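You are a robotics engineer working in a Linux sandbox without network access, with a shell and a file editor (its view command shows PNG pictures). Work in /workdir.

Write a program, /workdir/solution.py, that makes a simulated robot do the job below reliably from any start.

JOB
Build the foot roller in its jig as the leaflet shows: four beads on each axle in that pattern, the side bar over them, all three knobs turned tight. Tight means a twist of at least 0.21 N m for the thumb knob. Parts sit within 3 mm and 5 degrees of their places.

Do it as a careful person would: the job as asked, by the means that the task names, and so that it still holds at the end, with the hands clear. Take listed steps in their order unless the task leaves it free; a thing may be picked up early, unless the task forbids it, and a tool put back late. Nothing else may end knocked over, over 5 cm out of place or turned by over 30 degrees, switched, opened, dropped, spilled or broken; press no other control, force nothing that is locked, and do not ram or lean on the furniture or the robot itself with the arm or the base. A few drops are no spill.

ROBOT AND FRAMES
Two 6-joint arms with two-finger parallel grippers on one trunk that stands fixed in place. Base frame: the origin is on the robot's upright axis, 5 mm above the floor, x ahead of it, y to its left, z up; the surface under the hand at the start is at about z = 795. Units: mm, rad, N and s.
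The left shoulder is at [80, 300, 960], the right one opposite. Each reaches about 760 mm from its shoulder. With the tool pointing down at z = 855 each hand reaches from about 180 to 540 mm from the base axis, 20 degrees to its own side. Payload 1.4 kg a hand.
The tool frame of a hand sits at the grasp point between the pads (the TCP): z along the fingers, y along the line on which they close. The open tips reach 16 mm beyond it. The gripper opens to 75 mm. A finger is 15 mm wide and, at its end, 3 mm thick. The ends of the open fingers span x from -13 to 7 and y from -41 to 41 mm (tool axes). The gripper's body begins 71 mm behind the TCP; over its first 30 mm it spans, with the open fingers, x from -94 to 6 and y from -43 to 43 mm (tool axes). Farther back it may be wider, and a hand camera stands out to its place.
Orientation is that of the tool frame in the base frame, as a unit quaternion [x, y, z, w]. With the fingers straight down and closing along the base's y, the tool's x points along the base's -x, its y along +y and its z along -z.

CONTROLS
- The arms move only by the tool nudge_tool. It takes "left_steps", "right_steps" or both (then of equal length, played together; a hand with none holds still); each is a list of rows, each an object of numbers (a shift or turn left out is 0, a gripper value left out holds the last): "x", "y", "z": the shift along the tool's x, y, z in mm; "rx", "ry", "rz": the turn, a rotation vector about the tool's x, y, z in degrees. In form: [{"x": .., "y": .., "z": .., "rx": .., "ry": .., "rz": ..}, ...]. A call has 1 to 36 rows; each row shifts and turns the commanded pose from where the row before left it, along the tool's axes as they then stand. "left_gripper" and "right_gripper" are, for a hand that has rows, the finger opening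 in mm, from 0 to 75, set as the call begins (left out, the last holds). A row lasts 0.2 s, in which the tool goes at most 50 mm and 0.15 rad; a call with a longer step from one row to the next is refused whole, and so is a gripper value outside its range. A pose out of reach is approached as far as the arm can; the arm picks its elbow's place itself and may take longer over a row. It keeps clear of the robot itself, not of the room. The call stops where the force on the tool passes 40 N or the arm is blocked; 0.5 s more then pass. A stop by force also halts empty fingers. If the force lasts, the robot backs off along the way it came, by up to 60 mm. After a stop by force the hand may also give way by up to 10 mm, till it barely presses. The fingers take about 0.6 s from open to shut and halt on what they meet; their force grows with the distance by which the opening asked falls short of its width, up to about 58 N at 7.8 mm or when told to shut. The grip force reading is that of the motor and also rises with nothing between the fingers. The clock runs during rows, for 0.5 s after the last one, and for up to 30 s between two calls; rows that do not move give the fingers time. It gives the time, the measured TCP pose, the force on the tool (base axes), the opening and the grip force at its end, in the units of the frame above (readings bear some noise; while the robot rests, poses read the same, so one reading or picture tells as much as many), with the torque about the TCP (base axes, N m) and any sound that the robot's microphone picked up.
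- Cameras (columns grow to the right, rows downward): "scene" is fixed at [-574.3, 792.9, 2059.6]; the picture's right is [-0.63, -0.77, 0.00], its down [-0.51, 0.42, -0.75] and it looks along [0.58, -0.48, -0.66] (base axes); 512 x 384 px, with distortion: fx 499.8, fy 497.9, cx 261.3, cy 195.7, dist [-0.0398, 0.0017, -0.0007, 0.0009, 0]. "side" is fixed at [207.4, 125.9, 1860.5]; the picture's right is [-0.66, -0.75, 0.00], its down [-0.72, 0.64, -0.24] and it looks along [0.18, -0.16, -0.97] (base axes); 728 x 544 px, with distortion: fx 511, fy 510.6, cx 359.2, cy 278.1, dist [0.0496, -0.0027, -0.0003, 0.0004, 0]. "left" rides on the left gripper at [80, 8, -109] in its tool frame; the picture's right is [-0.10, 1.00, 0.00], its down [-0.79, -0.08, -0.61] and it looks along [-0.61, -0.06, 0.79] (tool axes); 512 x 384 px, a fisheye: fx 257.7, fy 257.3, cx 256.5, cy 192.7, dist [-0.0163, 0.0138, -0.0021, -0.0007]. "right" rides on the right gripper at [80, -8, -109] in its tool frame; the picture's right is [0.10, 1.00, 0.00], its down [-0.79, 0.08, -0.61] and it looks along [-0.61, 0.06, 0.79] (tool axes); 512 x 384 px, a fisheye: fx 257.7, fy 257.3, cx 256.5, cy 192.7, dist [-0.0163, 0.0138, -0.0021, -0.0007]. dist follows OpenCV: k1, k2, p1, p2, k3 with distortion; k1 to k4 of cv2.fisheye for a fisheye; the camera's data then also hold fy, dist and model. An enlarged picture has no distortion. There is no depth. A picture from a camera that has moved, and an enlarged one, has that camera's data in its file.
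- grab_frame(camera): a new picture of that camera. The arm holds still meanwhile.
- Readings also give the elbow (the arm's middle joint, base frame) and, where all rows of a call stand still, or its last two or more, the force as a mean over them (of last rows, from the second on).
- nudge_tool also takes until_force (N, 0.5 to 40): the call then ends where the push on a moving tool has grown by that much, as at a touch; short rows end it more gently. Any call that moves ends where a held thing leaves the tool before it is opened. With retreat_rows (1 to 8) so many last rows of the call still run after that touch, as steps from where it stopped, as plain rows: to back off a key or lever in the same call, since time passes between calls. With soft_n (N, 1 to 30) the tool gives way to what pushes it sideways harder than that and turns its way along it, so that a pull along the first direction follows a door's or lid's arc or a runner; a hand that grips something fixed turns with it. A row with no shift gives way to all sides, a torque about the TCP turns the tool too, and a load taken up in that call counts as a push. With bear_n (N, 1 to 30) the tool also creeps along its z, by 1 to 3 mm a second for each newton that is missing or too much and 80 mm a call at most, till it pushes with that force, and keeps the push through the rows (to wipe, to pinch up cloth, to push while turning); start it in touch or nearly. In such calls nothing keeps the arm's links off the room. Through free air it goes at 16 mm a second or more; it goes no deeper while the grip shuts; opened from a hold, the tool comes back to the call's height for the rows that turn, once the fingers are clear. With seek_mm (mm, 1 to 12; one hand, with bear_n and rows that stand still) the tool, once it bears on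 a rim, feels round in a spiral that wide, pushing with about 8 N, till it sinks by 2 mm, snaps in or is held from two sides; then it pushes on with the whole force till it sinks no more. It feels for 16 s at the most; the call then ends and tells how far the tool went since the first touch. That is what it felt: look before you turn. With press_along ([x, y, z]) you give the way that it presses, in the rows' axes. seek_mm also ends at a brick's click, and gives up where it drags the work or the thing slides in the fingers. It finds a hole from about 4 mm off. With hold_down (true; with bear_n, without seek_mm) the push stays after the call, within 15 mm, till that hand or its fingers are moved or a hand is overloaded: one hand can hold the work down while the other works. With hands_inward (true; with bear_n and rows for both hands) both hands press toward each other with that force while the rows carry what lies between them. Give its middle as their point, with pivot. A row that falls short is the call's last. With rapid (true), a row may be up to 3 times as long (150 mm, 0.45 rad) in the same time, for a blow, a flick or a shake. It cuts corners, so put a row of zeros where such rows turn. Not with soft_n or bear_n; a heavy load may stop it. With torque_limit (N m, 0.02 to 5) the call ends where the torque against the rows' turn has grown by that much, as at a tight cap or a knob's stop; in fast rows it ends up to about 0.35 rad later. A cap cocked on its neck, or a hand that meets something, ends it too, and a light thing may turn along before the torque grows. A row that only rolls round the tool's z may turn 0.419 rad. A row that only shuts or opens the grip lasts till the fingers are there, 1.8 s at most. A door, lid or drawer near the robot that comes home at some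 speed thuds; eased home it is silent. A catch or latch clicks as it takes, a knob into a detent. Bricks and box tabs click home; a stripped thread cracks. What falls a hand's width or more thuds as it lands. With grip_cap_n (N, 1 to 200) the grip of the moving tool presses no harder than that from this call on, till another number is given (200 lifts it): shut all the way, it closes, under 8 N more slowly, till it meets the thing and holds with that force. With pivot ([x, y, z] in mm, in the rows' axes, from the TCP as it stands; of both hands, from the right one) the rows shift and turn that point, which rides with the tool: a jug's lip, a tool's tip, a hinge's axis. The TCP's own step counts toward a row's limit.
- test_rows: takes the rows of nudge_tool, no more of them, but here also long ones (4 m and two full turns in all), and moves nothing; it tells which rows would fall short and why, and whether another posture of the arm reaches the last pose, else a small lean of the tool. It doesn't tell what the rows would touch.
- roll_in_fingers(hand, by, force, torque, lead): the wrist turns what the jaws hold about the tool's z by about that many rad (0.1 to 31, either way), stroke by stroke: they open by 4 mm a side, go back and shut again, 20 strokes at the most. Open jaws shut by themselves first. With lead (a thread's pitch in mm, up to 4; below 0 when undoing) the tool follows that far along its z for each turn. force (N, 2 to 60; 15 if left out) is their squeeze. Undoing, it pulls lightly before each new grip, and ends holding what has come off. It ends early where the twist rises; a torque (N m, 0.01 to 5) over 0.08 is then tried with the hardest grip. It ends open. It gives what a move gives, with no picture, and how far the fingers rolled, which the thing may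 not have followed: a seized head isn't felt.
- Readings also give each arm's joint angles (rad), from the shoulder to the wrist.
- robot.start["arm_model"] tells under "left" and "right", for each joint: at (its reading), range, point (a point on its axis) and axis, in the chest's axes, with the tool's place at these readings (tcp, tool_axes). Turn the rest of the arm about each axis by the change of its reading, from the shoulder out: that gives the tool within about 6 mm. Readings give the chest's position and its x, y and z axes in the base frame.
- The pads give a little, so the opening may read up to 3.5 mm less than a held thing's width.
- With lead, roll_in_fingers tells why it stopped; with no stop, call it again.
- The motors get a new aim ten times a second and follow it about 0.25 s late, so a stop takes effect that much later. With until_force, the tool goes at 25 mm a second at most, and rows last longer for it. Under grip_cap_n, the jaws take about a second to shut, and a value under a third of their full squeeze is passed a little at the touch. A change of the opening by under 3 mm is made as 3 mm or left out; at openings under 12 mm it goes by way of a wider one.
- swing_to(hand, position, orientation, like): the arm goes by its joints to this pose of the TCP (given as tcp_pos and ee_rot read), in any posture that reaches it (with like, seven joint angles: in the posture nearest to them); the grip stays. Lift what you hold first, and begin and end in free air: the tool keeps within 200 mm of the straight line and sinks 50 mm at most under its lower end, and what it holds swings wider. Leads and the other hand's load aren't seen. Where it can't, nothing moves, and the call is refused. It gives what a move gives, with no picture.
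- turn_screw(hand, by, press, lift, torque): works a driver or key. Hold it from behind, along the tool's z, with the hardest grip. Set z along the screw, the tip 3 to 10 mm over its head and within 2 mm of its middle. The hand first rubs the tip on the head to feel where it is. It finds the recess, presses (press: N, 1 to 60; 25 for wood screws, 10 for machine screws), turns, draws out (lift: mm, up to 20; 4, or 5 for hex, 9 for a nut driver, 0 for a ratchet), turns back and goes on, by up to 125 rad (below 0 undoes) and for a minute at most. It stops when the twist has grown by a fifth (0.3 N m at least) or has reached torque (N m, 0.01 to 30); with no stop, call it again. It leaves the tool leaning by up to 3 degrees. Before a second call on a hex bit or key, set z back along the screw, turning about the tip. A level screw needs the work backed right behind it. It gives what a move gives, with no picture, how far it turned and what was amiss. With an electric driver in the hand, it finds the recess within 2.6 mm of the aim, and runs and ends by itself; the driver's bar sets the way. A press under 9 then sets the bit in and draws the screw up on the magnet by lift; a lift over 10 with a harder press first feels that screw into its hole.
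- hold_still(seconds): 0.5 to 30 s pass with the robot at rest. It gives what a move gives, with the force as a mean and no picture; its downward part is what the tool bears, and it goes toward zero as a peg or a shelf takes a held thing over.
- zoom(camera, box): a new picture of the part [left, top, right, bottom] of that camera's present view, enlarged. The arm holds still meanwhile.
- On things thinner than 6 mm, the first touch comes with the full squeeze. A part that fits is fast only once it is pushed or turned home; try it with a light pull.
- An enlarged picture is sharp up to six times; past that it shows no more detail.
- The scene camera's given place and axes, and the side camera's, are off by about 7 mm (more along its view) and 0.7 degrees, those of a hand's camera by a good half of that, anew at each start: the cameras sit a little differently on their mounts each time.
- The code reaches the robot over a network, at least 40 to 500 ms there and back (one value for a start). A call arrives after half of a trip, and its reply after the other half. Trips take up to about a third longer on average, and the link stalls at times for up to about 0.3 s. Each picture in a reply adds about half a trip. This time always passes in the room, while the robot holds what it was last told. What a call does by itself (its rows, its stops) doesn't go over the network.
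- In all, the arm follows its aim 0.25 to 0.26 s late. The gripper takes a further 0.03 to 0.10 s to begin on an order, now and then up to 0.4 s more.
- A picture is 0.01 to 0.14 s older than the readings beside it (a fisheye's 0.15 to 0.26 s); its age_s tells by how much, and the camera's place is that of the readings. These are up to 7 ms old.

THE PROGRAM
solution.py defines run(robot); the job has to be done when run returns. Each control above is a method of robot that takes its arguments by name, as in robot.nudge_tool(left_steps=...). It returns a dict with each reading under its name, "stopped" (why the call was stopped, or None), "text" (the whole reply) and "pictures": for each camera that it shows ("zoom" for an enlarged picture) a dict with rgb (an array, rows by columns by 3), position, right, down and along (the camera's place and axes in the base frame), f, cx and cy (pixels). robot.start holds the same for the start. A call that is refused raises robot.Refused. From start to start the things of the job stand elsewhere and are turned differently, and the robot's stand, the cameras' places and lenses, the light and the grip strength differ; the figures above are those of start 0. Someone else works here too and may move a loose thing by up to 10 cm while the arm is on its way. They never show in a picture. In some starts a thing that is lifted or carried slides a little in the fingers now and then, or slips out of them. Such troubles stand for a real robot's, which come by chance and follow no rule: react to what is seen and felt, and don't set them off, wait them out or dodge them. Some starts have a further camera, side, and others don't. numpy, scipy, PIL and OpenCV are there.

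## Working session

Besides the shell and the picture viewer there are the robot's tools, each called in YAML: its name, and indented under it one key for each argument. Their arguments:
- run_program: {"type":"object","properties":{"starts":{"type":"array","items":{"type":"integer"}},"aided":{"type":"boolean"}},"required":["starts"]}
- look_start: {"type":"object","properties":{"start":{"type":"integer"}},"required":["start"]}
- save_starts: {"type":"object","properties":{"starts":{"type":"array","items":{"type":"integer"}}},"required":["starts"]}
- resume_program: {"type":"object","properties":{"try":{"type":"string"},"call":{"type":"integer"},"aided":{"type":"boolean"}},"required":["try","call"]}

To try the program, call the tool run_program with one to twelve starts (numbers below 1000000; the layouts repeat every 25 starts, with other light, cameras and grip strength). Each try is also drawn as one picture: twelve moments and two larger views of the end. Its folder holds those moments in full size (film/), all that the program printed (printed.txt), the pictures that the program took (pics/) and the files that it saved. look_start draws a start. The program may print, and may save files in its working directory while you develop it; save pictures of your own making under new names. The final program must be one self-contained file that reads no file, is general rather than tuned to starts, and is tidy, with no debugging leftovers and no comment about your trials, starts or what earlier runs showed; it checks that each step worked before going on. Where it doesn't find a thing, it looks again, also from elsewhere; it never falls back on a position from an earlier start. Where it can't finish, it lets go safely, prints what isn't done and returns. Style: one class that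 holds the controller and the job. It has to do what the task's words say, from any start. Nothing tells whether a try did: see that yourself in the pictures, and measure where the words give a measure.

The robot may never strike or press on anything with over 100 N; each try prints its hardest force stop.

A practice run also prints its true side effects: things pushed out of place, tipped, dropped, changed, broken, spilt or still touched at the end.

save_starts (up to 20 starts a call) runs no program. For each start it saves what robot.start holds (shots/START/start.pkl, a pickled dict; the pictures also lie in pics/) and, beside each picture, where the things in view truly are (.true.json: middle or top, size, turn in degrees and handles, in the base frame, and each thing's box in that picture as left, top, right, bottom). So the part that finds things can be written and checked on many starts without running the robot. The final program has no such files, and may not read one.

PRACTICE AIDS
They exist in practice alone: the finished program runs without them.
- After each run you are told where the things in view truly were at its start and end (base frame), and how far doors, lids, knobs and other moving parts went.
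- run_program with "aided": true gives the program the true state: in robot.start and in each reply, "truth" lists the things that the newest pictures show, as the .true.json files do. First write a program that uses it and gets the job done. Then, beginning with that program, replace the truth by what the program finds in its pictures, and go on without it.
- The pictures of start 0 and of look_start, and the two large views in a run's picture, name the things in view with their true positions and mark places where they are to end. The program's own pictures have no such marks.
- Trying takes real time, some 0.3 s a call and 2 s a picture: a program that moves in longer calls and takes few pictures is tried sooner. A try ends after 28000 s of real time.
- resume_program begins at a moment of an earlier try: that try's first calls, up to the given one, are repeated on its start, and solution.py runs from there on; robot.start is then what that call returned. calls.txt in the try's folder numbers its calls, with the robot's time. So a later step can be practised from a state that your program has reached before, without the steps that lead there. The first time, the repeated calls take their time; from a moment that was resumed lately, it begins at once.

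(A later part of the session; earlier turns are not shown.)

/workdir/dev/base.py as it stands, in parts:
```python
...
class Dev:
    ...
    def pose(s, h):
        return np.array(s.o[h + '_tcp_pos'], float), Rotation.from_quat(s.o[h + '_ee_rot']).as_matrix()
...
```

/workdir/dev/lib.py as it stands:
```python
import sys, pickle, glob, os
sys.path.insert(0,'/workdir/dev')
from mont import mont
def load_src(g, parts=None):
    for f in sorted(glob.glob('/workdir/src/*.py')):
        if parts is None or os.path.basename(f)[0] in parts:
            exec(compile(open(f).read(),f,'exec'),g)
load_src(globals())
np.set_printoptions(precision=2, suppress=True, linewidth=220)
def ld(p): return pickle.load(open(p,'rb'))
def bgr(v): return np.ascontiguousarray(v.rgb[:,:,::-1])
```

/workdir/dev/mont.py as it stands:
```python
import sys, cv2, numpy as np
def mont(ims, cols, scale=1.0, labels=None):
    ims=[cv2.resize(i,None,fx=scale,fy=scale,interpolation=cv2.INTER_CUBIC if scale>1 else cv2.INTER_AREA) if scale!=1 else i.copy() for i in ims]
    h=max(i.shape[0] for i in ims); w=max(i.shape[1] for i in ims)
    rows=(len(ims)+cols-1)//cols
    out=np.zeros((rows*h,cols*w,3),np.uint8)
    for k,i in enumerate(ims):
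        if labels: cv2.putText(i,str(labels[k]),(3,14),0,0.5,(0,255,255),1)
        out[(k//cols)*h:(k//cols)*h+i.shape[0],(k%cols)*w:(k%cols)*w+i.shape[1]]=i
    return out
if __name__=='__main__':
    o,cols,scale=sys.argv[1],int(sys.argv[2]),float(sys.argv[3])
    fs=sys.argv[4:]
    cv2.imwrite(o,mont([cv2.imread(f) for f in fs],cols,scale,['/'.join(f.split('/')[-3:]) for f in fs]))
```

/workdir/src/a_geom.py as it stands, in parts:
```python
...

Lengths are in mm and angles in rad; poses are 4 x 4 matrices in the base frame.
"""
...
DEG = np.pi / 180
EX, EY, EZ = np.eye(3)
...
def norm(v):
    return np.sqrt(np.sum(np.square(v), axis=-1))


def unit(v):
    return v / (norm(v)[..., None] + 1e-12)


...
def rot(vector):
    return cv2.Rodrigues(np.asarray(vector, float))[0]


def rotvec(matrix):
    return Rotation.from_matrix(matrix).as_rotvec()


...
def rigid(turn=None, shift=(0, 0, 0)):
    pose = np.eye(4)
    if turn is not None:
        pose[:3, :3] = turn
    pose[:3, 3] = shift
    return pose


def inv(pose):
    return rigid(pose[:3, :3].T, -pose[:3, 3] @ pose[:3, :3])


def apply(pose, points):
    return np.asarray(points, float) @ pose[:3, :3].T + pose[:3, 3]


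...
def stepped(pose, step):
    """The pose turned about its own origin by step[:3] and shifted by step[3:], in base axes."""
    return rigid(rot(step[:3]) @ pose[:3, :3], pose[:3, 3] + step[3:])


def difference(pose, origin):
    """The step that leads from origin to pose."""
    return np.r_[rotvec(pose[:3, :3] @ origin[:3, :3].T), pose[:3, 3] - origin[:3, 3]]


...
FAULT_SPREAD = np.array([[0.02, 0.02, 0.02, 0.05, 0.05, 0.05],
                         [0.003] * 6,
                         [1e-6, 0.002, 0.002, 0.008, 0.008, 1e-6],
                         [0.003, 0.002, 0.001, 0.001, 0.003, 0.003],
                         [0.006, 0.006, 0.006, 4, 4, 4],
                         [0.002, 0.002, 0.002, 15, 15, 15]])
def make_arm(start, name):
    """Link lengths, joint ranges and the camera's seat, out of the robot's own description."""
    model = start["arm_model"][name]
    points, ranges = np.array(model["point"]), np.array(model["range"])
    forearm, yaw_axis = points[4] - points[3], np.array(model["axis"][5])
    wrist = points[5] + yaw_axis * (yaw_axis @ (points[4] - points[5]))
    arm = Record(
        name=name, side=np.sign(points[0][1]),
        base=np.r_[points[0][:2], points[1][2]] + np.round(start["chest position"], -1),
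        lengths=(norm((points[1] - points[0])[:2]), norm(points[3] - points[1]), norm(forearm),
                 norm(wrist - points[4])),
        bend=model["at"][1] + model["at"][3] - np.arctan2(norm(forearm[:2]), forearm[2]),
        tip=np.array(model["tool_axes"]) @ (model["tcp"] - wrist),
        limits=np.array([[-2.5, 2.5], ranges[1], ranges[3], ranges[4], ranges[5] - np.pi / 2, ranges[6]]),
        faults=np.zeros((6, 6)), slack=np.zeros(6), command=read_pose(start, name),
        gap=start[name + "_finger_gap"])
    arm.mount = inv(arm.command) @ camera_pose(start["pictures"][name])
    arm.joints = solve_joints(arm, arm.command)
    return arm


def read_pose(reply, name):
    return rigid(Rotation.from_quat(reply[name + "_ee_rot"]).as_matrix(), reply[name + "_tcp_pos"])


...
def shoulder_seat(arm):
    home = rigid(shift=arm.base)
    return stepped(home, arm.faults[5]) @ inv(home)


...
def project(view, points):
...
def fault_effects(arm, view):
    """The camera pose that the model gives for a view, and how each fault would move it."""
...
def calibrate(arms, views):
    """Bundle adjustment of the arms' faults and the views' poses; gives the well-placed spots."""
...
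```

View /workdir/v/a.png

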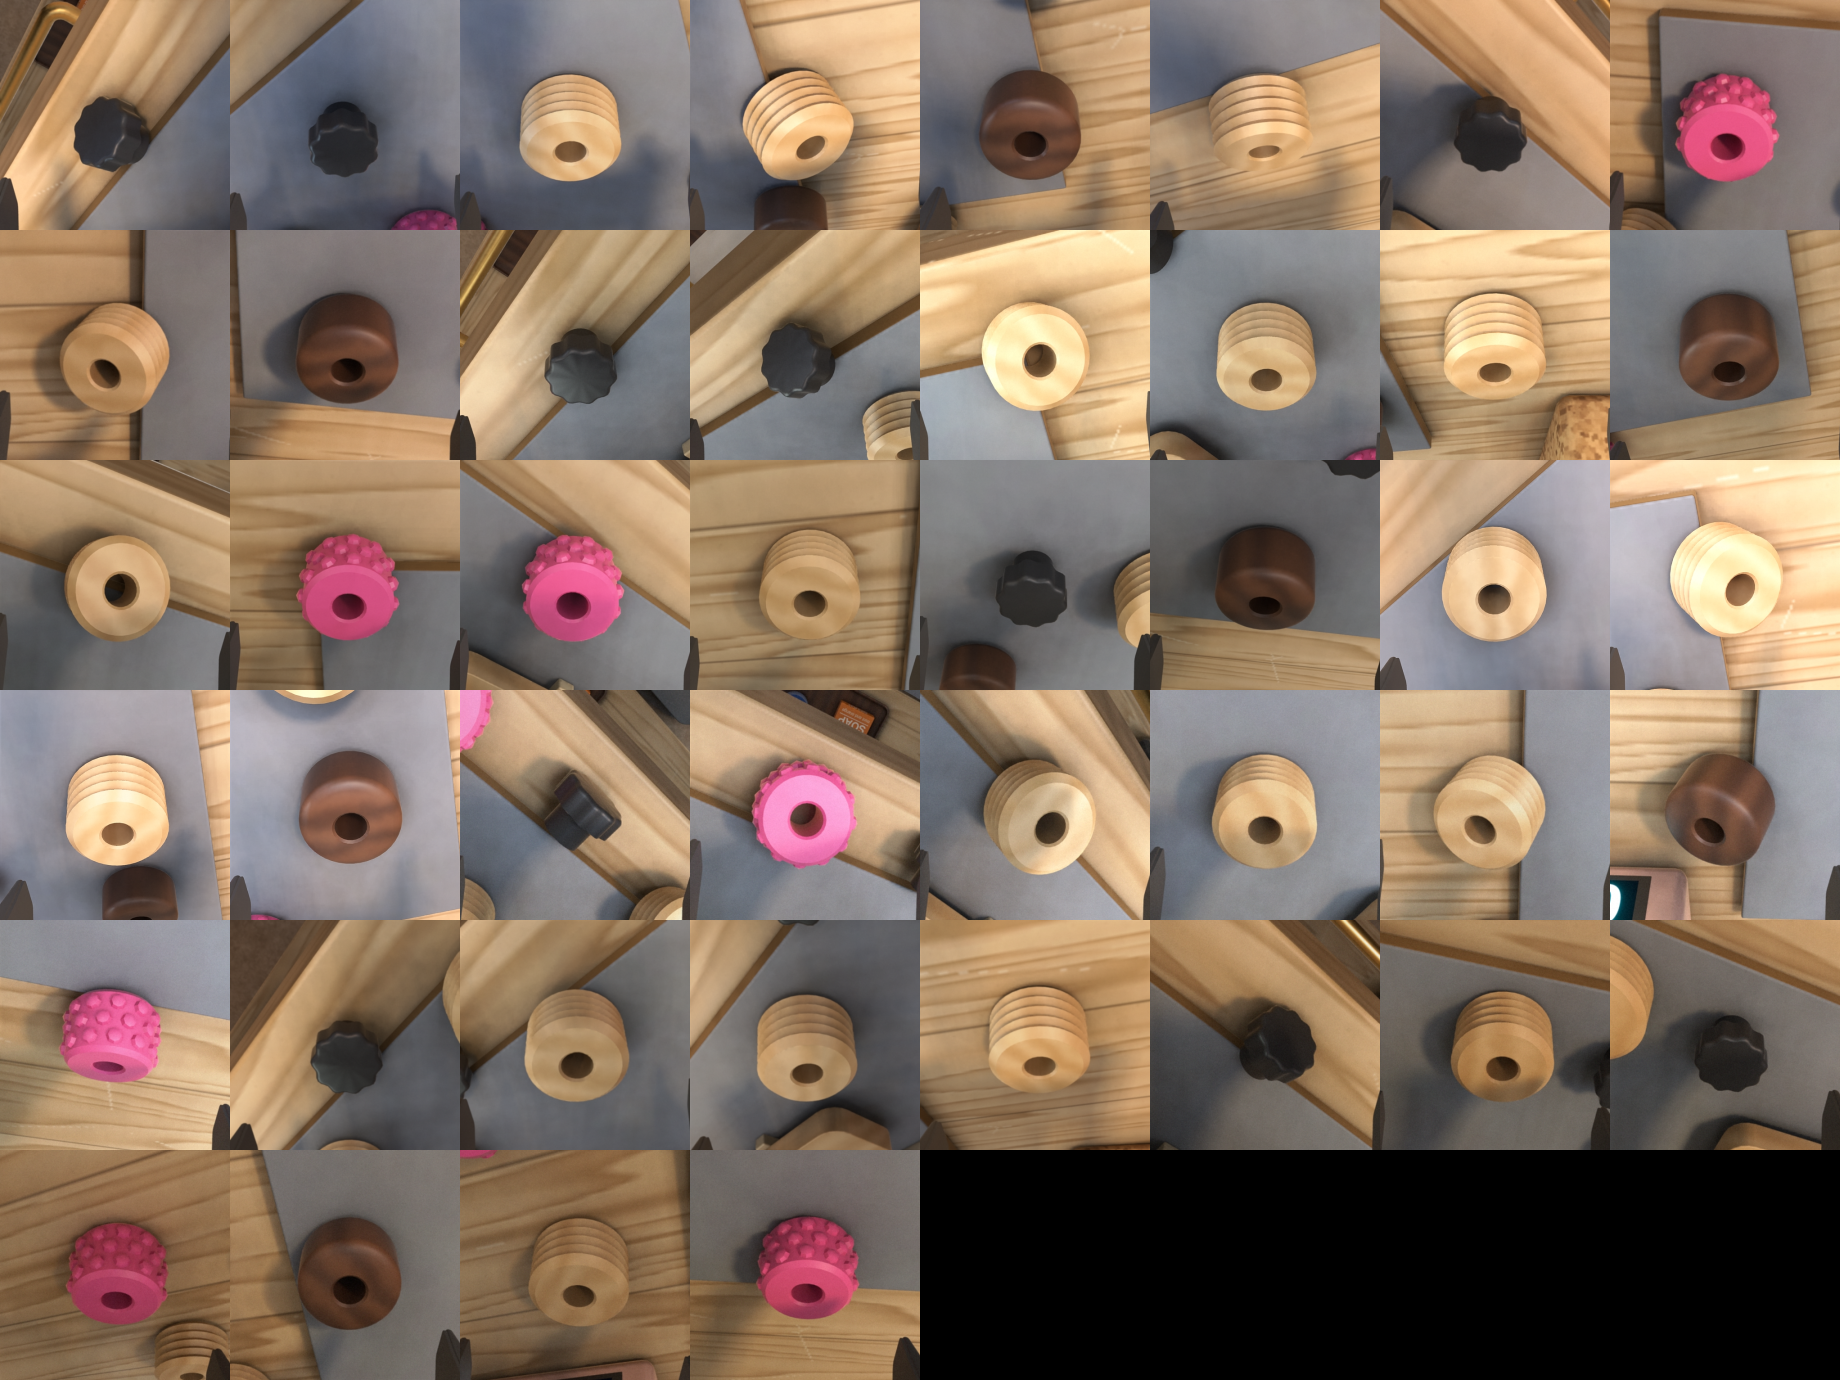

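View /workdir/v/b.png

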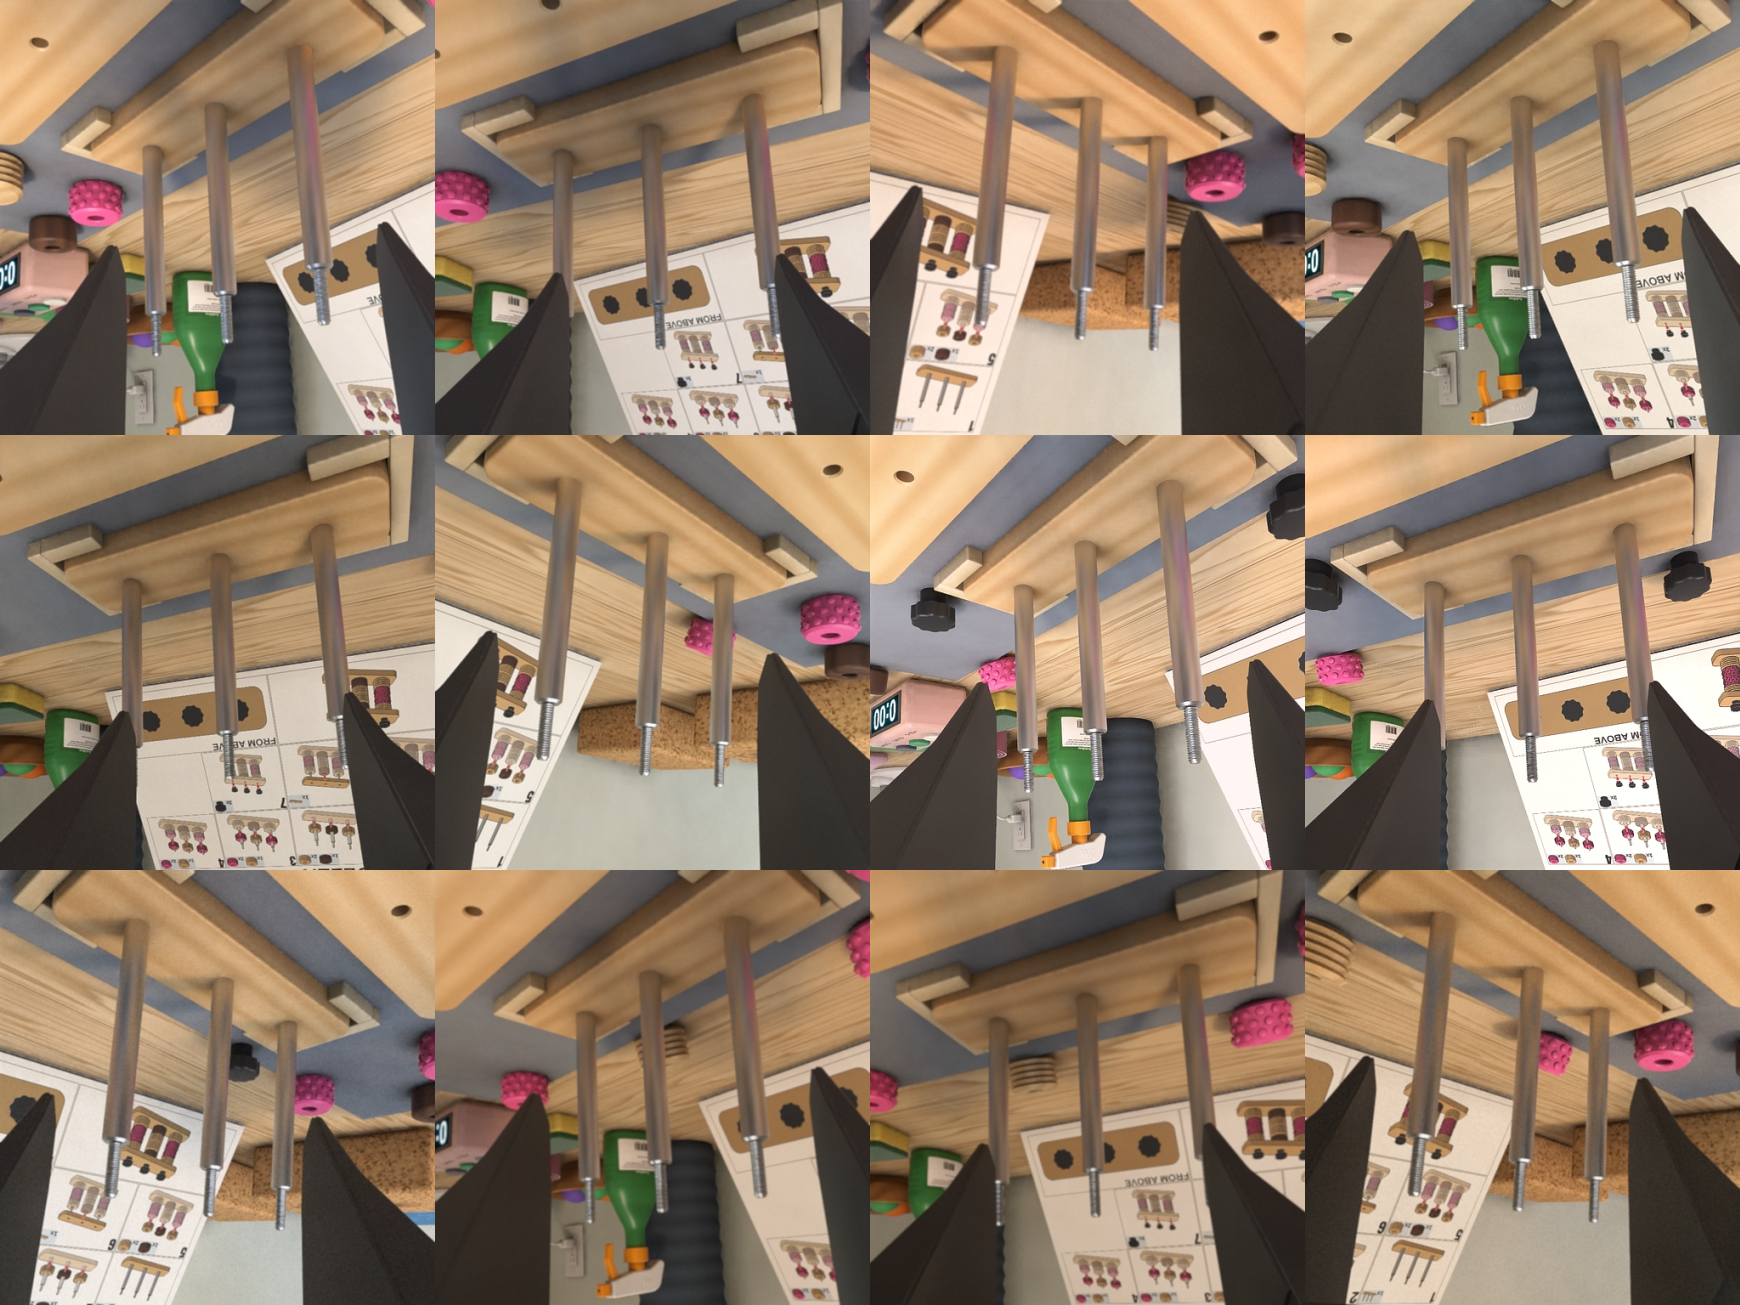

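```bash
cd /workdir/dev && cat > t3.py <<'EOF'
from lib import *
S=(0,1,3,5,8,12,15,18,19,20,22,23)
for s in S:
    arms,sp,tr,G=ld(f'/workdir/runs/008_start{s}/data.pkl')
    sp=sp[(sp[:,2]>740)&(sp[:,2]<860)]
    c=np.r_[0,0,max(sp[:,2],key=lambda z:np.sum(abs(sp[:,2]-z)<3))]; A=np.c_[sp[:,:2]-[450,0],np.ones(len(sp))]
    for tol in (6,4,3,2,1.5,1.5):
        m=abs(A@c-sp[:,2])<tol; c=np.linalg.lstsq(A[m],sp[m,2],rcond=None)[0]
    r=sp[:,2]-A@c
    bar=[t for t in tr if 'bar' in t['name']][0]
    print(s,len(sp),m.sum(),'tilt deg',c[:2]/DEG,'z',round(c[2],1),'true table',bar['centre'][2]-25,'rms',r[m].std().round(2),'mat pts',np.sum(abs(r-9)<1.5),np.histogram(r,np.arange(-6,40,3))[0],arms['left'].faults[5,3:],arms['right'].faults[5,3:])
print(tr[0]); print(sorted({t['name'] for t in tr}))
EOF
python3 t3.py
```

```text
0 369 100 tilt deg [-0.79 -0.4 ] z 792.9 true table 795.0 rms 0.65 mat pts 9 [11 71 65 16 10  5  7 17 19  8 22 20 25 11  5] [ 0.51 -0.09 -0.56] [-0.92 -0.41  1.44]
1 407 147 tilt deg [-0.6  -0.09] z 807.7 true table 808.0 rms 0.66 mat pts 9 [ 8 78 91 15  8  6  8 14 17 13 14 20 24 21 15] [10.39  1.71 -3.16] [-11.07  -1.94   4.17]
3 418 152 tilt deg [-1.07  0.01] z 803.4 true table 805.0 rms 0.74 mat pts 8 [ 8 89 94 11  9  7  6 16 23 20 19 17 26 17  3] [3.11 0.08 0.22] [-3.66 -0.36  1.08]
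5 430 117 tilt deg [-0.71  0.07] z 798.3 true table 800.0 rms 0.73 mat pts 6 [ 3 70 65 20  9 11 12 16 25 28 18 22 20 30  9] [ 7.5   1.53 -0.72] [-8.2  -1.7   2.42]
8 482 129 tilt deg [-0.79 -0.05] z 787.4 true table 792.0 rms 0.76 mat pts 11 [12 78 87 21 10  6 12 14 18 16 14 19 25 22 12] [ 4.7  -2.24 -2.73] [-4.58  2.01  2.49]
12 298 80 tilt deg [-0.56  0.  ] z 810.2 true table 810.0 rms 0.76 mat pts 7 [ 8 51 50 11  4  5  9 13 16 11 27 12 21 16 15] [-5.58 -3.42  0.09] [5.93 2.59 0.59]
15 395 96 tilt deg [-0.69  0.04] z 792.3 true table 794.0 rms 0.74 mat pts 12 [ 8 59 63 13 10 10  8 10 30 15 20 13 17 23  4] [-8.26 -0.38  1.72] [ 8.33  0.89 -2.  ]
18 372 115 tilt deg [-0.83  0.04] z 803.1 true table 805.0 rms 0.64 mat pts 12 [ 8 62 73 15  6 11  5 10 27 22 19 13 19 16  6] [ 1.41 -0.81  0.09] [-1.73  1.27  0.25]
19 539 148 tilt deg [-1.2  -0.11] z 789.7 true table 791.0 rms 0.76 mat pts 17 [11 91 98 23 13 12  8 17 26 17 20 23 25 23  8] [-4.38  0.03  0.88] [ 3.18 -0.38  0.59]
20 413 110 tilt deg [-0.84  0.03] z 801.2 true table 802.0 rms 0.71 mat pts 10 [14 70 65 17  8  7 10 19 18 22 31 15 32 18 10] [-2.95  0.99  1.62] [ 2.5  -0.67 -1.15]
22 525 134 tilt deg [-1.03 -0.08] z 793.2 true table 796.0 rms 0.69 mat pts 8 [ 8 82 96 21 10  7  5 18 27 20 26 18 27 29 13] [-4.84 -0.4   0.21] [ 4.19 -0.07  0.44]
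23 349 90 tilt deg [-0.94 -0.12] z 794.8 true table 790.0 rms 0.69 mat pts 2 [ 6 51 59  8  4  5 13 15 18 18 19 15 19 25  6] [ 3.84 -0.89 -0.33] [-4.3   0.52  1.53]
{'name': 'grooved roller bead', 'centre': [530.0, -203.0, 820.0], 'size': [42.0, 42.0, 26.0], 'yaw': -86.0, 'tilt': 0, 'foot_top_z': [807.0, 833.0]}
['grooved roller bead', 'knobbly roller bead', 'roller side bar', 'smooth roller bead', 'thumb knob']
```

```bash
cd /workdir/dev && cat > t4.py <<'EOF'
from lib import *
import lib
S=[int(x) for x in sys.argv[1:]]
orig=lib.track_features
for s in S:
    arms,sp,tr,G=ld(f'/workdir/runs/008_start{s}/data.pkl')
    V=[v for v in ld(f'/workdir/runs/008_start{s}/views.pkl') if v.tag=='survey']
    fn=f'/workdir/dev/tr{s}.pkl'
    if not os.path.exists(fn): pickle.dump(orig(V),open(fn,'wb'))
    T=ld(fn); lib.track_features=lambda v:T
    for pr in (0.002,0.02):
        FAULT_SPREAD[5,:3]=pr
        sp,med=calibrate([arms['left'],arms['right']],V)
        sp=sp[(sp[:,2]>740)&(sp[:,2]<860)]
        c=np.r_[0,0,max(sp[:,2],key=lambda z:np.sum(abs(sp[:,2]-z)<3))]; A=np.c_[sp[:,:2]-[450,0],np.ones(len(sp))]
        for tol in (6,4,3,2,1.5,1.5):
            m=abs(A@c-sp[:,2])<tol; c=np.linalg.lstsq(A[m],sp[m,2],rcond=None)[0]
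        d=np.array([difference(v.pose,fault_effects(arms[v.hand],v)[0]) for v in V])
        print(s,pr,m.sum(),'tilt',c[:2]/DEG,'res',d[:,:3].std(0)*1000,d[:,3:].std(0),'sh',arms['left'].faults[5,:3]/DEG,arms['right'].faults[5,:3]/DEG,'chi',[np.sum((a.faults/FAULT_SPREAD)**2,1).round(0) for a in arms.values()])
EOF
export OMP_NUM_THREADS=1; python3 t4.py 0 1 3 5 8 12 > /tmp/o1 & python3 t4.py 15 18 19 20 22 23 > /tmp/o2; wait; cat /tmp/o1 /tmp/o2
```

```text
0 0.002 100 tilt [-0.79 -0.4 ] res [1.59 1.3  1.04] [0.26 0.27 0.31] sh [ 0.14 -0.08  0.01] [-0.14  0.08 -0.01] chi [array([4., 0., 1., 2., 2., 2.]), array([3., 0., 1., 3., 6., 2.])]
0 0.02 103 tilt [-0.77 -0.38] res [1.54 1.18 1.14] [0.26 0.26 0.3 ] sh [ 0.24 -0.16  0.49] [-0.21  0.14 -0.49] chi [array([3., 0., 1., 2., 2., 0.]), array([2., 0., 1., 3., 6., 0.])]
1 0.002 147 tilt [-0.6  -0.09] res [1.08 1.34 1.24] [0.79 0.49 0.39] sh [ 0.05 -0.01  0.01] [-0.05  0.01  0.  ] chi [array([5., 2., 1., 4., 5., 1.]), array([9., 6., 3., 4., 6., 1.])]
1 0.02 147 tilt [-0.56 -0.05] res [1.07 1.3  1.26] [0.79 0.49 0.39] sh [ 0.11 -0.05  0.41] [-0.04 -0.02  0.15] chi [array([5., 2., 1., 4., 5., 1.]), array([9., 6., 3., 4., 6., 1.])]
3 0.002 152 tilt [-1.07  0.01] res [1.26 1.19 1.07] [0.25 0.28 0.3 ] sh [0.07 0.07 0.  ] [-0.07 -0.07 -0.  ] chi [array([1., 1., 2., 2., 3., 1.]), array([0., 1., 2., 3., 1., 1.])]
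3 0.02 148 tilt [-1.   -0.01] res [1.21 1.16 1.11] [0.25 0.27 0.3 ] sh [0.08 0.09 0.26] [-0.13 -0.14 -0.07] chi [array([1., 1., 2., 2., 3., 0.]), array([0., 1., 2., 3., 1., 0.])]
5 0.002 117 tilt [-0.71  0.07] res [1.2  1.09 1.09] [0.3  0.37 0.34] sh [ 0.1  -0.06  0.01] [-0.09  0.06 -0.  ] chi [array([1., 1., 2., 1., 3., 1.]), array([3., 0., 2., 3., 2., 1.])]
5 0.02 117 tilt [-0.63  0.16] res [1.16 1.01 1.11] [0.3  0.37 0.34] sh [ 0.23 -0.18  0.33] [-0.06  0.03  0.02] chi [array([1., 1., 2., 1., 3., 0.]), array([3., 0., 2., 3., 2., 0.])]
8 0.002 129 tilt [-0.79 -0.05] res [1.78 1.52 1.86] [0.28 0.34 0.38] sh [-0.01  0.02  0.  ] [ 0.02 -0.02  0.  ] chi [array([2., 1., 2., 3., 3., 0.]), array([3., 1., 3., 4., 3., 0.])]
8 0.02 129 tilt [-0.79  0.02] res [1.78 1.52 1.85] [0.28 0.34 0.38] sh [0.05 0.03 0.08] [ 0.1  -0.03  0.17] chi [array([2., 1., 2., 3., 3., 0.]), array([3., 1., 3., 4., 3., 0.])]
12 0.002 80 tilt [-0.56  0.  ] res [1.51 1.43 0.89] [0.33 0.29 0.33] sh [ 0.02 -0.02 -0.  ] [-0.02  0.02 -0.  ] chi [array([1., 1., 1., 3., 3., 0.]), array([1., 0., 2., 3., 2., 0.])]
12 0.02 80 tilt [-0.56  0.07] res [1.5  1.42 0.9 ] [0.33 0.29 0.33] sh [ 0.1  -0.02 -0.18] [ 0.03  0.04 -0.23] chi [array([1., 1., 1., 3., 3., 0.]), array([1., 0., 2., 3., 2., 0.])]
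15 0.002 96 tilt [-0.69  0.04] res [1.65 1.32 1.12] [0.33 0.27 0.26] sh [ 0.06 -0.08 -0.  ] [-0.07  0.08 -0.  ] chi [array([ 1.,  2.,  2.,  2., 12.,  1.]), array([3., 0., 1., 2., 2., 1.])]
15 0.02 97 tilt [-0.66 -0.05] res [1.62 1.29 1.16] [0.32 0.27 0.26] sh [-0.02 -0.2  -0.18] [-0.23  0.14 -0.14] chi [array([ 1.,  2.,  2.,  2., 12.,  0.]), array([3., 0., 1., 2., 2., 0.])]
18 0.002 115 tilt [-0.83  0.04] res [1.03 1.25 0.65] [0.23 0.29 0.28] sh [ 0.09 -0.11  0.01] [-0.09  0.11 -0.01] chi [array([2., 1., 1., 2., 6., 2.]), array([1., 1., 1., 2., 2., 2.])]
18 0.02 115 tilt [-0.82  0.04] res [0.93 1.19 0.73] [0.22 0.3  0.27] sh [ 0.13 -0.2   0.35] [-0.15  0.21 -0.29] chi [array([2., 1., 1., 2., 6., 0.]), array([1., 0., 1., 2., 2., 0.])]
19 0.002 148 tilt [-1.2  -0.11] res [1.74 1.43 1.05] [0.3  0.34 0.35] sh [-0.02 -0.26 -0.  ] [ 0.02  0.26 -0.  ] chi [array([0., 0., 1., 2., 2., 5.]), array([2., 1., 2., 3., 4., 5.])]
19 0.02 143 tilt [-1.18 -0.07] res [1.53 1.36 1.02] [0.29 0.32 0.35] sh [-0.01 -0.46 -0.09] [ 0.03  0.44 -0.14] chi [array([1., 0., 2., 2., 2., 0.]), array([2., 1., 1., 3., 4., 0.])]
20 0.002 110 tilt [-0.84  0.03] res [1.37 1.6  1.68] [0.3  0.35 0.29] sh [-0.1  -0.03  0.  ] [ 0.1   0.03 -0.01] chi [array([1., 0., 1., 5., 3., 1.]), array([2., 0., 1., 3., 4., 1.])]
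20 0.02 110 tilt [-0.86  0.02] res [1.36 1.64 1.59] [0.31 0.35 0.3 ] sh [-0.17 -0.05  0.13] [ 0.14  0.05 -0.29] chi [array([0., 0., 1., 5., 3., 0.]), array([2., 0., 1., 3., 4., 0.])]
22 0.002 134 tilt [-1.03 -0.08] res [1.38 0.98 0.99] [0.24 0.2  0.27] sh [0.05 0.16 0.  ] [-0.05 -0.16 -0.01] chi [array([0., 1., 2., 2., 3., 2.]), array([1., 0., 2., 2., 1., 2.])]
22 0.02 135 tilt [-1.04 -0.09] res [1.25 0.92 1.02] [0.23 0.2  0.27] sh [0.08 0.3  0.05] [-0.07 -0.25 -0.39] chi [array([1., 1., 2., 2., 3., 0.]), array([1., 0., 2., 2., 1., 0.])]
23 0.002 90 tilt [-0.94 -0.12] res [1.31 1.52 0.73] [0.25 0.28 0.31] sh [0.09 0.03 0.01] [-0.09 -0.03 -0.  ] chi [array([ 1.,  0.,  2.,  3., 12.,  1.]), array([1., 0., 2., 3., 1., 1.])]
23 0.02 90 tilt [-0.87 -0.14] res [1.26 1.46 0.77] [0.24 0.28 0.33] sh [0.12 0.   0.38] [-0.16 -0.11 -0.07] chi [array([ 1.,  0.,  2.,  2., 12.,  0.]), array([1., 0., 2., 3., 1., 0.])]
```

```bash
cd /workdir && python3 - <<'EOF'
import re
s=open('src/a_geom.py').read()
s=s.replace('''faults=np.zeros((6, 6)), slack=np.zeros(6), command=read_pose(start, name),''','''faults=np.zeros((6, 6)), level=np.eye(4), slack=np.zeros(6), command=read_pose(start, name),''')
s=s.replace('''    return stepped(home, arm.faults[5]) @ inv(home)''','''    return arm.level @ stepped(home, arm.faults[5]) @ inv(home)''')
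s=s.replace('''poses are 4 x 4 matrices in the base frame.''','''poses are 4 x 4 matrices. Once the arms are calibrated,
heights count from the table top.''')
s+='''

def table_frame(spots, height):
    """The transform that puts the plane of the table's spots, near that height, at z = 0."""
    spots = spots[abs(spots[:, 2] - height) < 45]
    terms = np.c_[spots[:, :2], np.ones(len(spots))]
    trios = np.random.default_rng(0).integers(len(spots), size=(600, 3))
    planes = (np.linalg.pinv(terms[trios]) @ spots[trios, 2:])[..., 0]
    plane = max(planes[norm(planes[:, :2]) < 0.04], key=lambda p: np.sum(abs(terms @ p - spots[:, 2]) < 1.5))
    for _ in range(8):
        weight = 1 / (1 + ((terms @ plane - spots[:, 2]) / 2) ** 2)
        plane = np.linalg.lstsq(terms * weight[:, None], spots[:, 2] * weight)[0]
    return rigid(rot([-plane[1], plane[0], 0])) @ rigid(shift=-plane[2] * EZ)
'''
open('src/a_geom.py','w').write(s)
EOF
cat > src/b_shapes.py <<'EOF'


# ---------------------------------------------------------------- shapes

def swept(profile, creases=(), core=(0, 0), at=(0, 0, 0), sides=40):
    """Edge pieces of a (radius, height) profile that runs from the top down, round a rectangular core.

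    Each row holds a piece's middle, its direction, the normals of its two faces and whether it is a crease.
    """
    rings, sharp = [profile[0]], [False]
    for i, (a, b) in enumerate(zip(profile, profile[1:]), 1):
        pieces = int(abs(a[1] - b[1]) // 3) + 1
        rings += list(np.linspace(a, b, pieces + 1)[1:])
        sharp += [False] * (pieces - 1) + [i in creases]
    angles = (np.arange(sides + 1) + 0.5) * 2 * np.pi / sides
    outward = np.c_[np.cos(angles), np.sin(angles), 0 * angles]
    path = np.c_[np.sign(outward) * [*core, 0] + at, outward]
    path = np.vstack([np.linspace(a, b, int(norm(a - b) // 5) + 1, endpoint=False) for a, b in zip(path, path[1:])])
    corners = np.array([path[:, :3] + max(r, 0.01) * path[:, 3:] + h * EZ for r, h in rings])
    around, down = np.roll(corners, -1, axis=1) - corners, np.diff(corners, axis=0)
    faces = unit(np.cross(down, around[1:] + around[:-1]))
    marks = np.array(sharp)[:, None, None] + 0 * corners[..., :1]
    level = np.dstack([(corners + around / 2)[1:-1], unit(around[1:-1]), faces[:-1], faces[1:], marks[1:-1]])
    upright = np.dstack([corners[:-1] + down / 2, -unit(down), np.roll(faces, 1, axis=1), faces, 0 * marks[1:]])
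    edges = np.vstack([level.reshape(-1, 13), upright.reshape(-1, 13)])
    convex = np.sum(np.cross(edges[:, 6:9], edges[:, 9:12]) * edges[:, 3:6], axis=1) > 0.02
    return edges[convex | (edges[:, 12] > 0)]


def mirrored(profile):
    return profile + [(r, -h) for r, h in profile[::-1]]


def make_shape(name, edges, blocks, **more):
    """Blocks are rounded slabs that fill the shape: x, bottom, top, radius and half the core's sides."""
    skin = [swept([(0, top), (r / 2, top), (r, top), (r, low), (0, low)], (1,), core, x * EX, 16)[:, :3]
            for x, low, top, r, *core in blocks]
    return Record(name=name, edges=np.vstack(edges), blocks=np.array(blocks, float), skin=np.vstack(skin), **more)


def make_bead(name, shoulder, creases):
    profile = mirrored([(6.6, 9), (6.6, 12.2), (7.4, 13)] + shoulder)
    creases = [i for crease in creases for i in (crease, len(profile) - 1 - crease)]
    return make_shape(name, [swept(profile, creases)], [(0, -13, 13, 17, 0, 0), (0, -9, 9, 21, 0, 0)],
                      width=42, foot=13)


AXLES = (-60, 0, 60)
SLAB = mirrored([(0, 8), (11, 8), (12, 7)])
SLAB_CORE = (83, 15.5)
SHOULDER, STUD_TOP = 106, 130
GROOVED = make_bead("grooved bead", [(17.7, 13), (20.8, 10.3)], (1, 3))
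KNOBBLY = make_bead("knobbly bead", [(17.5, 13), (19.5, 11), (20.3, 8)], (1,))
SMOOTH = make_bead("smooth bead", [(16, 13), (18.5, 12.3), (20.3, 10.5), (21, 8)], (1,))
KNOB = make_shape("thumb knob",
                  [swept([(0, 11.5), (13.2, 11.5), (14.4, 10.3), (14.4, 1.5), (13.4, 0.5), (8, 0.5), (8, -11.5), (0, -11.5)])],
                  [(0, 0.5, 11.5, 14.5, 0, 0), (0, -11.5, 2, 8, 0, 0)], width=29, foot=11.5)
BAR = make_shape("side bar",
                 [swept(SLAB, core=SLAB_CORE, sides=24)]
                 + [swept(mirrored([(3.5, 5), (3.5, 7.4), (4.1, 8), (6, 8)]), (1, 6), at=x * EX, sides=24)
                    for x in AXLES], [(0, -8, 8, 12, *SLAB_CORE)], width=55, foot=8)
FRAME = make_shape("frame",
                   [swept([(0, STUD_TOP), (2.2, STUD_TOP), (2.8, STUD_TOP - 0.6), (2.8, SHOULDER), (5, SHOULDER),
                           (6, SHOULDER - 1), (6, 0)], at=x * EX, sides=24) for x in AXLES],
                   [(0, -16, 3, 2, 106, 38)] + [(x, 0, SHOULDER, 6, 0, 0) for x in AXLES]
                   + [(x, SHOULDER, STUD_TOP, 3, 0, 0) for x in AXLES])


def thing_distance(thing, points):
    """Roughly how far points lie outside a thing; negative inside."""
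    x, y, z = apply(inv(thing.pose), points).T
    return np.min([np.maximum(np.hypot(np.maximum(abs(x - at) - long, 0), np.maximum(abs(y) - wide, 0)) - r,
                              np.maximum(low - z, z - top))
                   for at, low, top, r, long, wide in thing.shape.blocks], axis=0).T


def finger_distance(points, gap):
    """Roughly how far points, in tool axes, lie outside the fingers."""
    x, y, z = points.T
    beyond = abs(y) - gap / 2
    thickness = np.interp(z, [-50, -20, 0, 14], [25, 10, 5, 3])
    slope = np.interp(x, [-94, -75, -55, -37, -5], [-56, -50, -38, -20, 15])
    return np.max([-beyond, beyond - thickness, x - 6, -94 - x, 0.75 * (z - slope), -66 - z], axis=0).T


# Boxes (least and greatest corner, tool axes) round the palm, the wrist, the camera's stalk and the camera.
HAND_BOXES = np.array([[[-95, -48, -92], [6, 48, -64]], [[-94, -34, -205], [-12, 34, -92]],
                       [[-12, -13, -127], [70, 13, -116]], [[66, -19, -136], [95, 19, -107]]])


def body_distance(points):
    """How far points, in tool axes, lie outside the rest of the hand."""
    return np.min([np.maximum(low - points, points - high).max(axis=-1) for low, high in HAND_BOXES], axis=0)
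EOF
cat > dev/prep.py <<'EOF'
from lib import *
for s in (0,1,3,5,8,12,15,18,19,20,22,23):
    arms,sp,tr,G=ld(f'/workdir/runs/008_start{s}/data.pkl'); V=ld(f'/workdir/runs/008_start{s}/views.pkl')
    W=table_frame(sp,795); sp=apply(W,sp)
    for a in arms.values(): a.level=W
    th=list({tuple(t['centre']):t for v in V[:3] for t in (v.truth or [])+tr}.values())
    for v in V: v.pose=W@v.pose; v.tools={h:W@T for h,T in v.tools.items()}
    tz=min(t['foot_top_z'][0] for t in th); 
    bar=[t for t in th if 'bar' in t['name']][0]; tz=bar['centre'][2]-(25 if s!=23 else 17)
    for t in th: t['c']=np.r_[apply(W@G,t['centre'])[:2],t['centre'][2]-tz]
    print(s,len(th),rotvec(W[:3,:3])/DEG,np.sum(abs(sp[:,2])<1.5))
    pickle.dump((arms,sp,th,V),open(f'/workdir/dev/d{s}.pkl','wb'))
EOF
cd dev; python3 prep.py; df -h /workdir | tail -1
```

```text
0 16 [ 0.39 -0.78  0.  ] 101
1 16 [ 0.08 -0.64  0.  ] 147
3 16 [-0.01 -1.06  0.  ] 150
5 16 [-0.06 -0.66  0.  ] 111
8 16 [ 0.07 -0.87  0.  ] 124
12 16 [ 0.   -0.64  0.  ] 80
15 16 [-0.04 -0.69  0.  ] 97
18 16 [-0.04 -0.81  0.  ] 115
19 16 [ 0.11 -1.23  0.  ] 146
20 16 [-0.11 -1.16  0.  ] 110
22 16 [ 0.09 -1.13  0.  ] 129
23 16 [ 0.11 -0.91  0.  ] 90
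/dev/vda        252G  2.9G   79G   4% /
```

```bash
cd /workdir && cat > src/c_sight.py <<'EOF'


# ---------------------------------------------------------------- fitting shapes to pictures

def sample(image, pixels):
    flat = pixels.reshape(len(pixels), -1, 2).astype(np.float32)
    values = cv2.remap(image, flat, None, cv2.INTER_LINEAR, borderMode=cv2.BORDER_REPLICATE)
    return values.reshape(pixels.shape[:-1] + image.shape[2:])


def develop(view, clear):
    """Adds the picture as log brightness and two colour ratios, and the mask of its usable part."""
    logs = np.log(cv2.GaussianBlur(view.rgb.astype(np.float32), (0, 0), 1.1 if view.fisheye is None else 0.6) + 20)
    view.tones = logs @ np.float32([[0.3, 1.5, 0], [0.5, -1.5, 1.5], [0.2, 0, -1.5]])
    view.open = np.pad(clear[3:-3, 3:-3], 3).astype(np.uint8)
    return view


def visible_edges(thing, view, others, most):
    """Points on the thing's outline and creases that the view shows, and their directions; in its own axes."""
    edges, eye = thing.shape.edges, apply(inv(thing.pose), view.pose[:3, 3])
    one, two = (np.sum((eye - edges[:, :3]) * edges[:, k:k + 3], axis=1) > 0 for k in (6, 9))
    edges = edges[(one != two) | (one & (edges[:, 12] > 0))]
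    edges = edges[::len(edges) // most + 1]
    points = apply(thing.pose, edges[:, :3])
    shown = sample(view.open, project(view, points)) > 0
    rays = points[:, None] + unit(view.pose[:3, 3] - points)[:, None] * np.linspace(1.6, 9, 24)[:, None] ** 2
    shown &= thing_distance(thing, rays[:, :14]).min(axis=1) > -0.7
    for other in others:
        shown &= thing_distance(other, rays).min(axis=1) > 0.7
    for tool, gap in view.hands:
        if norm(tool[:3, 3] - thing.pose[:3, 3]) < 220:
            local = apply(inv(tool), rays)
            shown &= np.minimum(finger_distance(local, gap), body_distance(local)).min(axis=1) > 1.2
    return edges[shown, :3], edges[shown, 3:6]


def edge_profiles(view, pose, edges, reach):
    """Across each edge: its point and direction, the offsets tried, and how much each looks like that edge."""
    points, along = apply(pose, edges[0]), edges[1] @ pose[:3, :3].T
    sight = unit(points - view.pose[:3, 3])
    across = unit(np.cross(along, sight))
    pixels, aside, onward = project(view, np.array([points, points + across, points + np.cross(sight, across)]))
    step = max(1 / np.median(norm(aside - pixels)), reach / 9)
    count = max(int(reach / step), 2) + 2
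    offsets = np.arange(-count, count + 1) * step
    grid = (pixels[:, None, None] + (aside - pixels)[:, None, None] * offsets[:, None, None]
            + (onward - pixels)[:, None, None] * step * np.array([-1, 0, 1])[:, None])
    tones = sample(view.tones, grid)
    change = norm((tones[:, 2:] - tones[:, :-2]).mean(axis=2))
    stray = norm(ndimage.uniform_filter1d(tones[:, :, 2] - tones[:, :, 0], 3, axis=1))[:, 1:-1]
    return points, across, offsets[1:-1], change, (change ** 2 - stray ** 2) / (change ** 2 + stray ** 2 + 0.002)


def fit(thing, views, spread, reaches=(5, 4, 3, 2, 1.5, 1, 0.7), others=(), axes=np.eye(3), most=300):
    """Moves a thing so that its edges fall on those in the views.

    Spread tells how far it may be off (turn, shift) in the given axes. The result's score, up to 1, tells
    how much of its outline the pictures bear out.
    """
    found = Record(shape=thing.shape, pose=thing.pose, score=0.0)
    scale = block_diag(axes, axes) / np.asarray(spread)
    prior = scale @ scale.T
    for k, reach in enumerate(reaches):
        if k % 2 == 0:
            outlines = [(view, visible_edges(found, view, others, most)) for view in views]
        rows, misses, widths, merits = [], [], [], []
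        for view, edges in outlines:
            if len(edges[0]) < 5:
                continue
            points, across, offsets, change, likeness = edge_profiles(view, found.pose, edges, reach)
            before, here, after = change[:, :-2], change[:, 1:-1], change[:, 2:]
            merit = np.maximum(likeness[:, 1:-1], 0) * (here >= before) * (here > after)
            rank = merit * np.sqrt(here) * np.exp(-1.5 * (offsets[1:-1] / offsets[-1]) ** 2)
            best = np.arange(len(points)), rank.argmax(axis=1)
            between = 0.5 * (after - before)[best] / np.maximum((2 * here - before - after)[best], 1e-6)
            misses.append(offsets[best[1] + 1] + np.clip(between, -1, 1) * (offsets[1] - offsets[0]))
            rows.append(np.c_[np.cross(points - found.pose[:3, 3], across), across])
            widths.append(np.full(len(points), 0.3 * offsets[-1]))
            merits.append(merit[best])
        if not rows:
            return Record(shape=thing.shape, pose=thing.pose, score=0.0)
        rows, misses, widths, merits = map(np.concatenate, (rows, misses, widths, merits))
        step, pull = np.zeros(6), prior @ difference(thing.pose, found.pose)
        for slack in (3, 1.5, 1):
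            agreement = merits / (1 + ((misses - rows @ step) / (slack * widths)) ** 2)
            weighted = rows.T * 0.2 * agreement / widths ** 2
            step = np.linalg.solve(weighted @ rows + prior, weighted @ misses + pull)
        found.pose, found.score = stepped(found.pose, step), agreement.sum() / (len(agreement) + 10)
    return found
EOF
cat >> dev/lib.py <<'EOF'
ALL=(0,1,3,5,8,12,15,18,19,20,22,23)
SH={'grooved roller bead':GROOVED,'knobbly roller bead':KNOBBLY,'smooth roller bead':SMOOTH,'thumb knob':KNOB,'roller side bar':BAR}
def dset(s):
    arms,sp,th,V=ld(f'/workdir/dev/d{s}.pkl')
    for v in V:
        develop(v,getattr(v,'open',np.ones(v.rgb.shape[:2])))
        v.hands=[(v.tools[h],v.gaps[h]) for h in v.tools] if v.tag!='survey' else []
    return arms,sp,th,V
def draw(v,things,im=None,col=(0,255,0),others=(),k=1):
    if im is None: im=cv2.resize(bgr(v),None,fx=k,fy=k,interpolation=cv2.INTER_CUBIC)
    for t in things:
        p,_=visible_edges(t,v,others,600)
        for u in project(v,apply(t.pose,p)): cv2.circle(im,tuple(int(x) for x in np.clip(((u+.5)*k-.5)*16,-1e5,1e5)),16,col,-1,cv2.LINE_AA,4)
    return im
def tilt(T): return np.arccos(np.clip(T[2,2],-1,1))/DEG
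EOF
cat > dev/t5.py <<'EOF'
from lib import *
import time
ims=[];lab=[]
for s in (1,8):
    arms,sp,th,V=dset(s)
    for v in V:
        if ' ' not in v.tag or 'bar' in v.tag: continue
        t=min([t for t in th if t['name']==v.tag],key=lambda t:norm(project(v,t['c'])-256))
        t0=time.time()
        fs=[fit(Record(shape=SH[v.tag],pose=rigid(rot(r),t['c'])),[v],[.3,.3,.01,5,5,2],(8,6,5,4,3,2,1.5,1,.7)) for r in [(0,0,0),(.4,0,0),(-.4,0,0),(0,.4,0),(0,-.4,0)]]
        f=max(fs,key=lambda f:f.score)
        print(s,v.tag,t['tilt'],round(tilt(f.pose),1),f.pose[:3,3]-t['c'],np.array([f.score for f in fs]),round(time.time()-t0,2))
        ims.append(draw(v,[f]))
cv2.imwrite('/workdir/v/a.png',mont([i[90:430,90:430] for i in ims[:20]],5,1))
EOF
cd dev; OMP_NUM_THREADS=1 python3 t5.py
```

```text
1 thumb knob 65 6.4 [-3.17 -1.6   0.22] [0.31 0.3  0.25 0.3  0.25] 0.05
1 thumb knob 0 3.5 [ 1.01 -3.04  0.42] [0.37 0.37 0.31 0.37 0.3 ] 0.05
1 grooved roller bead 0 0.8 [ 0.79 -3.21 -0.51] [0.61 0.61 0.12 0.61 0.61] 0.08
1 grooved roller bead 24 23.7 [ 1.49 -3.64 -0.43] [0.61 0.17 0.61 0.59 0.21] 0.08
1 smooth roller bead 0 0.8 [ 1.8  -3.72  0.58] [0.59 0.59 0.13 0.6  0.14] 0.06
1 grooved roller bead 18 18.3 [ 0.33 -3.2  -1.05] [0.23 0.17 0.18 0.46 0.12] 0.08
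1 thumb knob 0 0.6 [ 0.57 -2.65 -0.24] [0.33 0.22 0.21 0.27 0.26] 0.05
1 knobbly roller bead 0 1.5 [ 1.36  0.24 -2.95] [0.52 0.48 0.51 0.51 0.51] 0.07
1 grooved roller bead 21 20.8 [ 1.53 -0.16 -0.77] [0.56 0.56 0.18 0.57 0.2 ] 0.08
1 smooth roller bead 0 0.1 [-1.45  0.51 -1.92] [0.6 0.6 0.6 0.6 0.6] 0.07
8 grooved roller bead 0 0.2 [-2.42  0.63  2.8 ] [0.6 0.6 0.6 0.6 0.6] 0.08
8 grooved roller bead 27 26.7 [-3.81  0.19  2.51] [0.18 0.16 0.62 0.15 0.62] 0.08
8 grooved roller bead 0 0.7 [-3.72  0.88  2.69] [0.61 0.61 0.61 0.61 0.61] 0.08
8 smooth roller bead 0 0.7 [-3.03  2.17  1.68] [0.61 0.61 0.61 0.61 0.61] 0.06
8 thumb knob 95 38.1 [-3.91 -1.13 -1.34] [0.15 0.2  0.24 0.19 0.2 ] 0.05
8 knobbly roller bead 17 14.5 [-0.35 -0.9  -1.67] [0.54 0.56 0.53 0.22 0.49] 0.06
8 grooved roller bead 30 29.9 [-3.21 -1.24  2.68] [0.16 0.18 0.22 0.17 0.56] 0.07
8 grooved roller bead 0 0.3 [-1.96 -1.53  2.3 ] [0.54 0.53 0.53 0.54 0.53] 0.07
8 grooved roller bead 19 19.0 [-1.73 -2.23  2.27] [0.57 0.57 0.18 0.19 0.18] 0.07
8 smooth roller bead 20 19.7 [-1.57 -2.24  0.91] [0.23 0.61 0.24 0.61 0.31] 0.06
8 knobbly roller bead 19 20.0 [ 0.09 -1.55 -0.67] [0.61 0.59 0.17 0.61 0.21] 0.07
```

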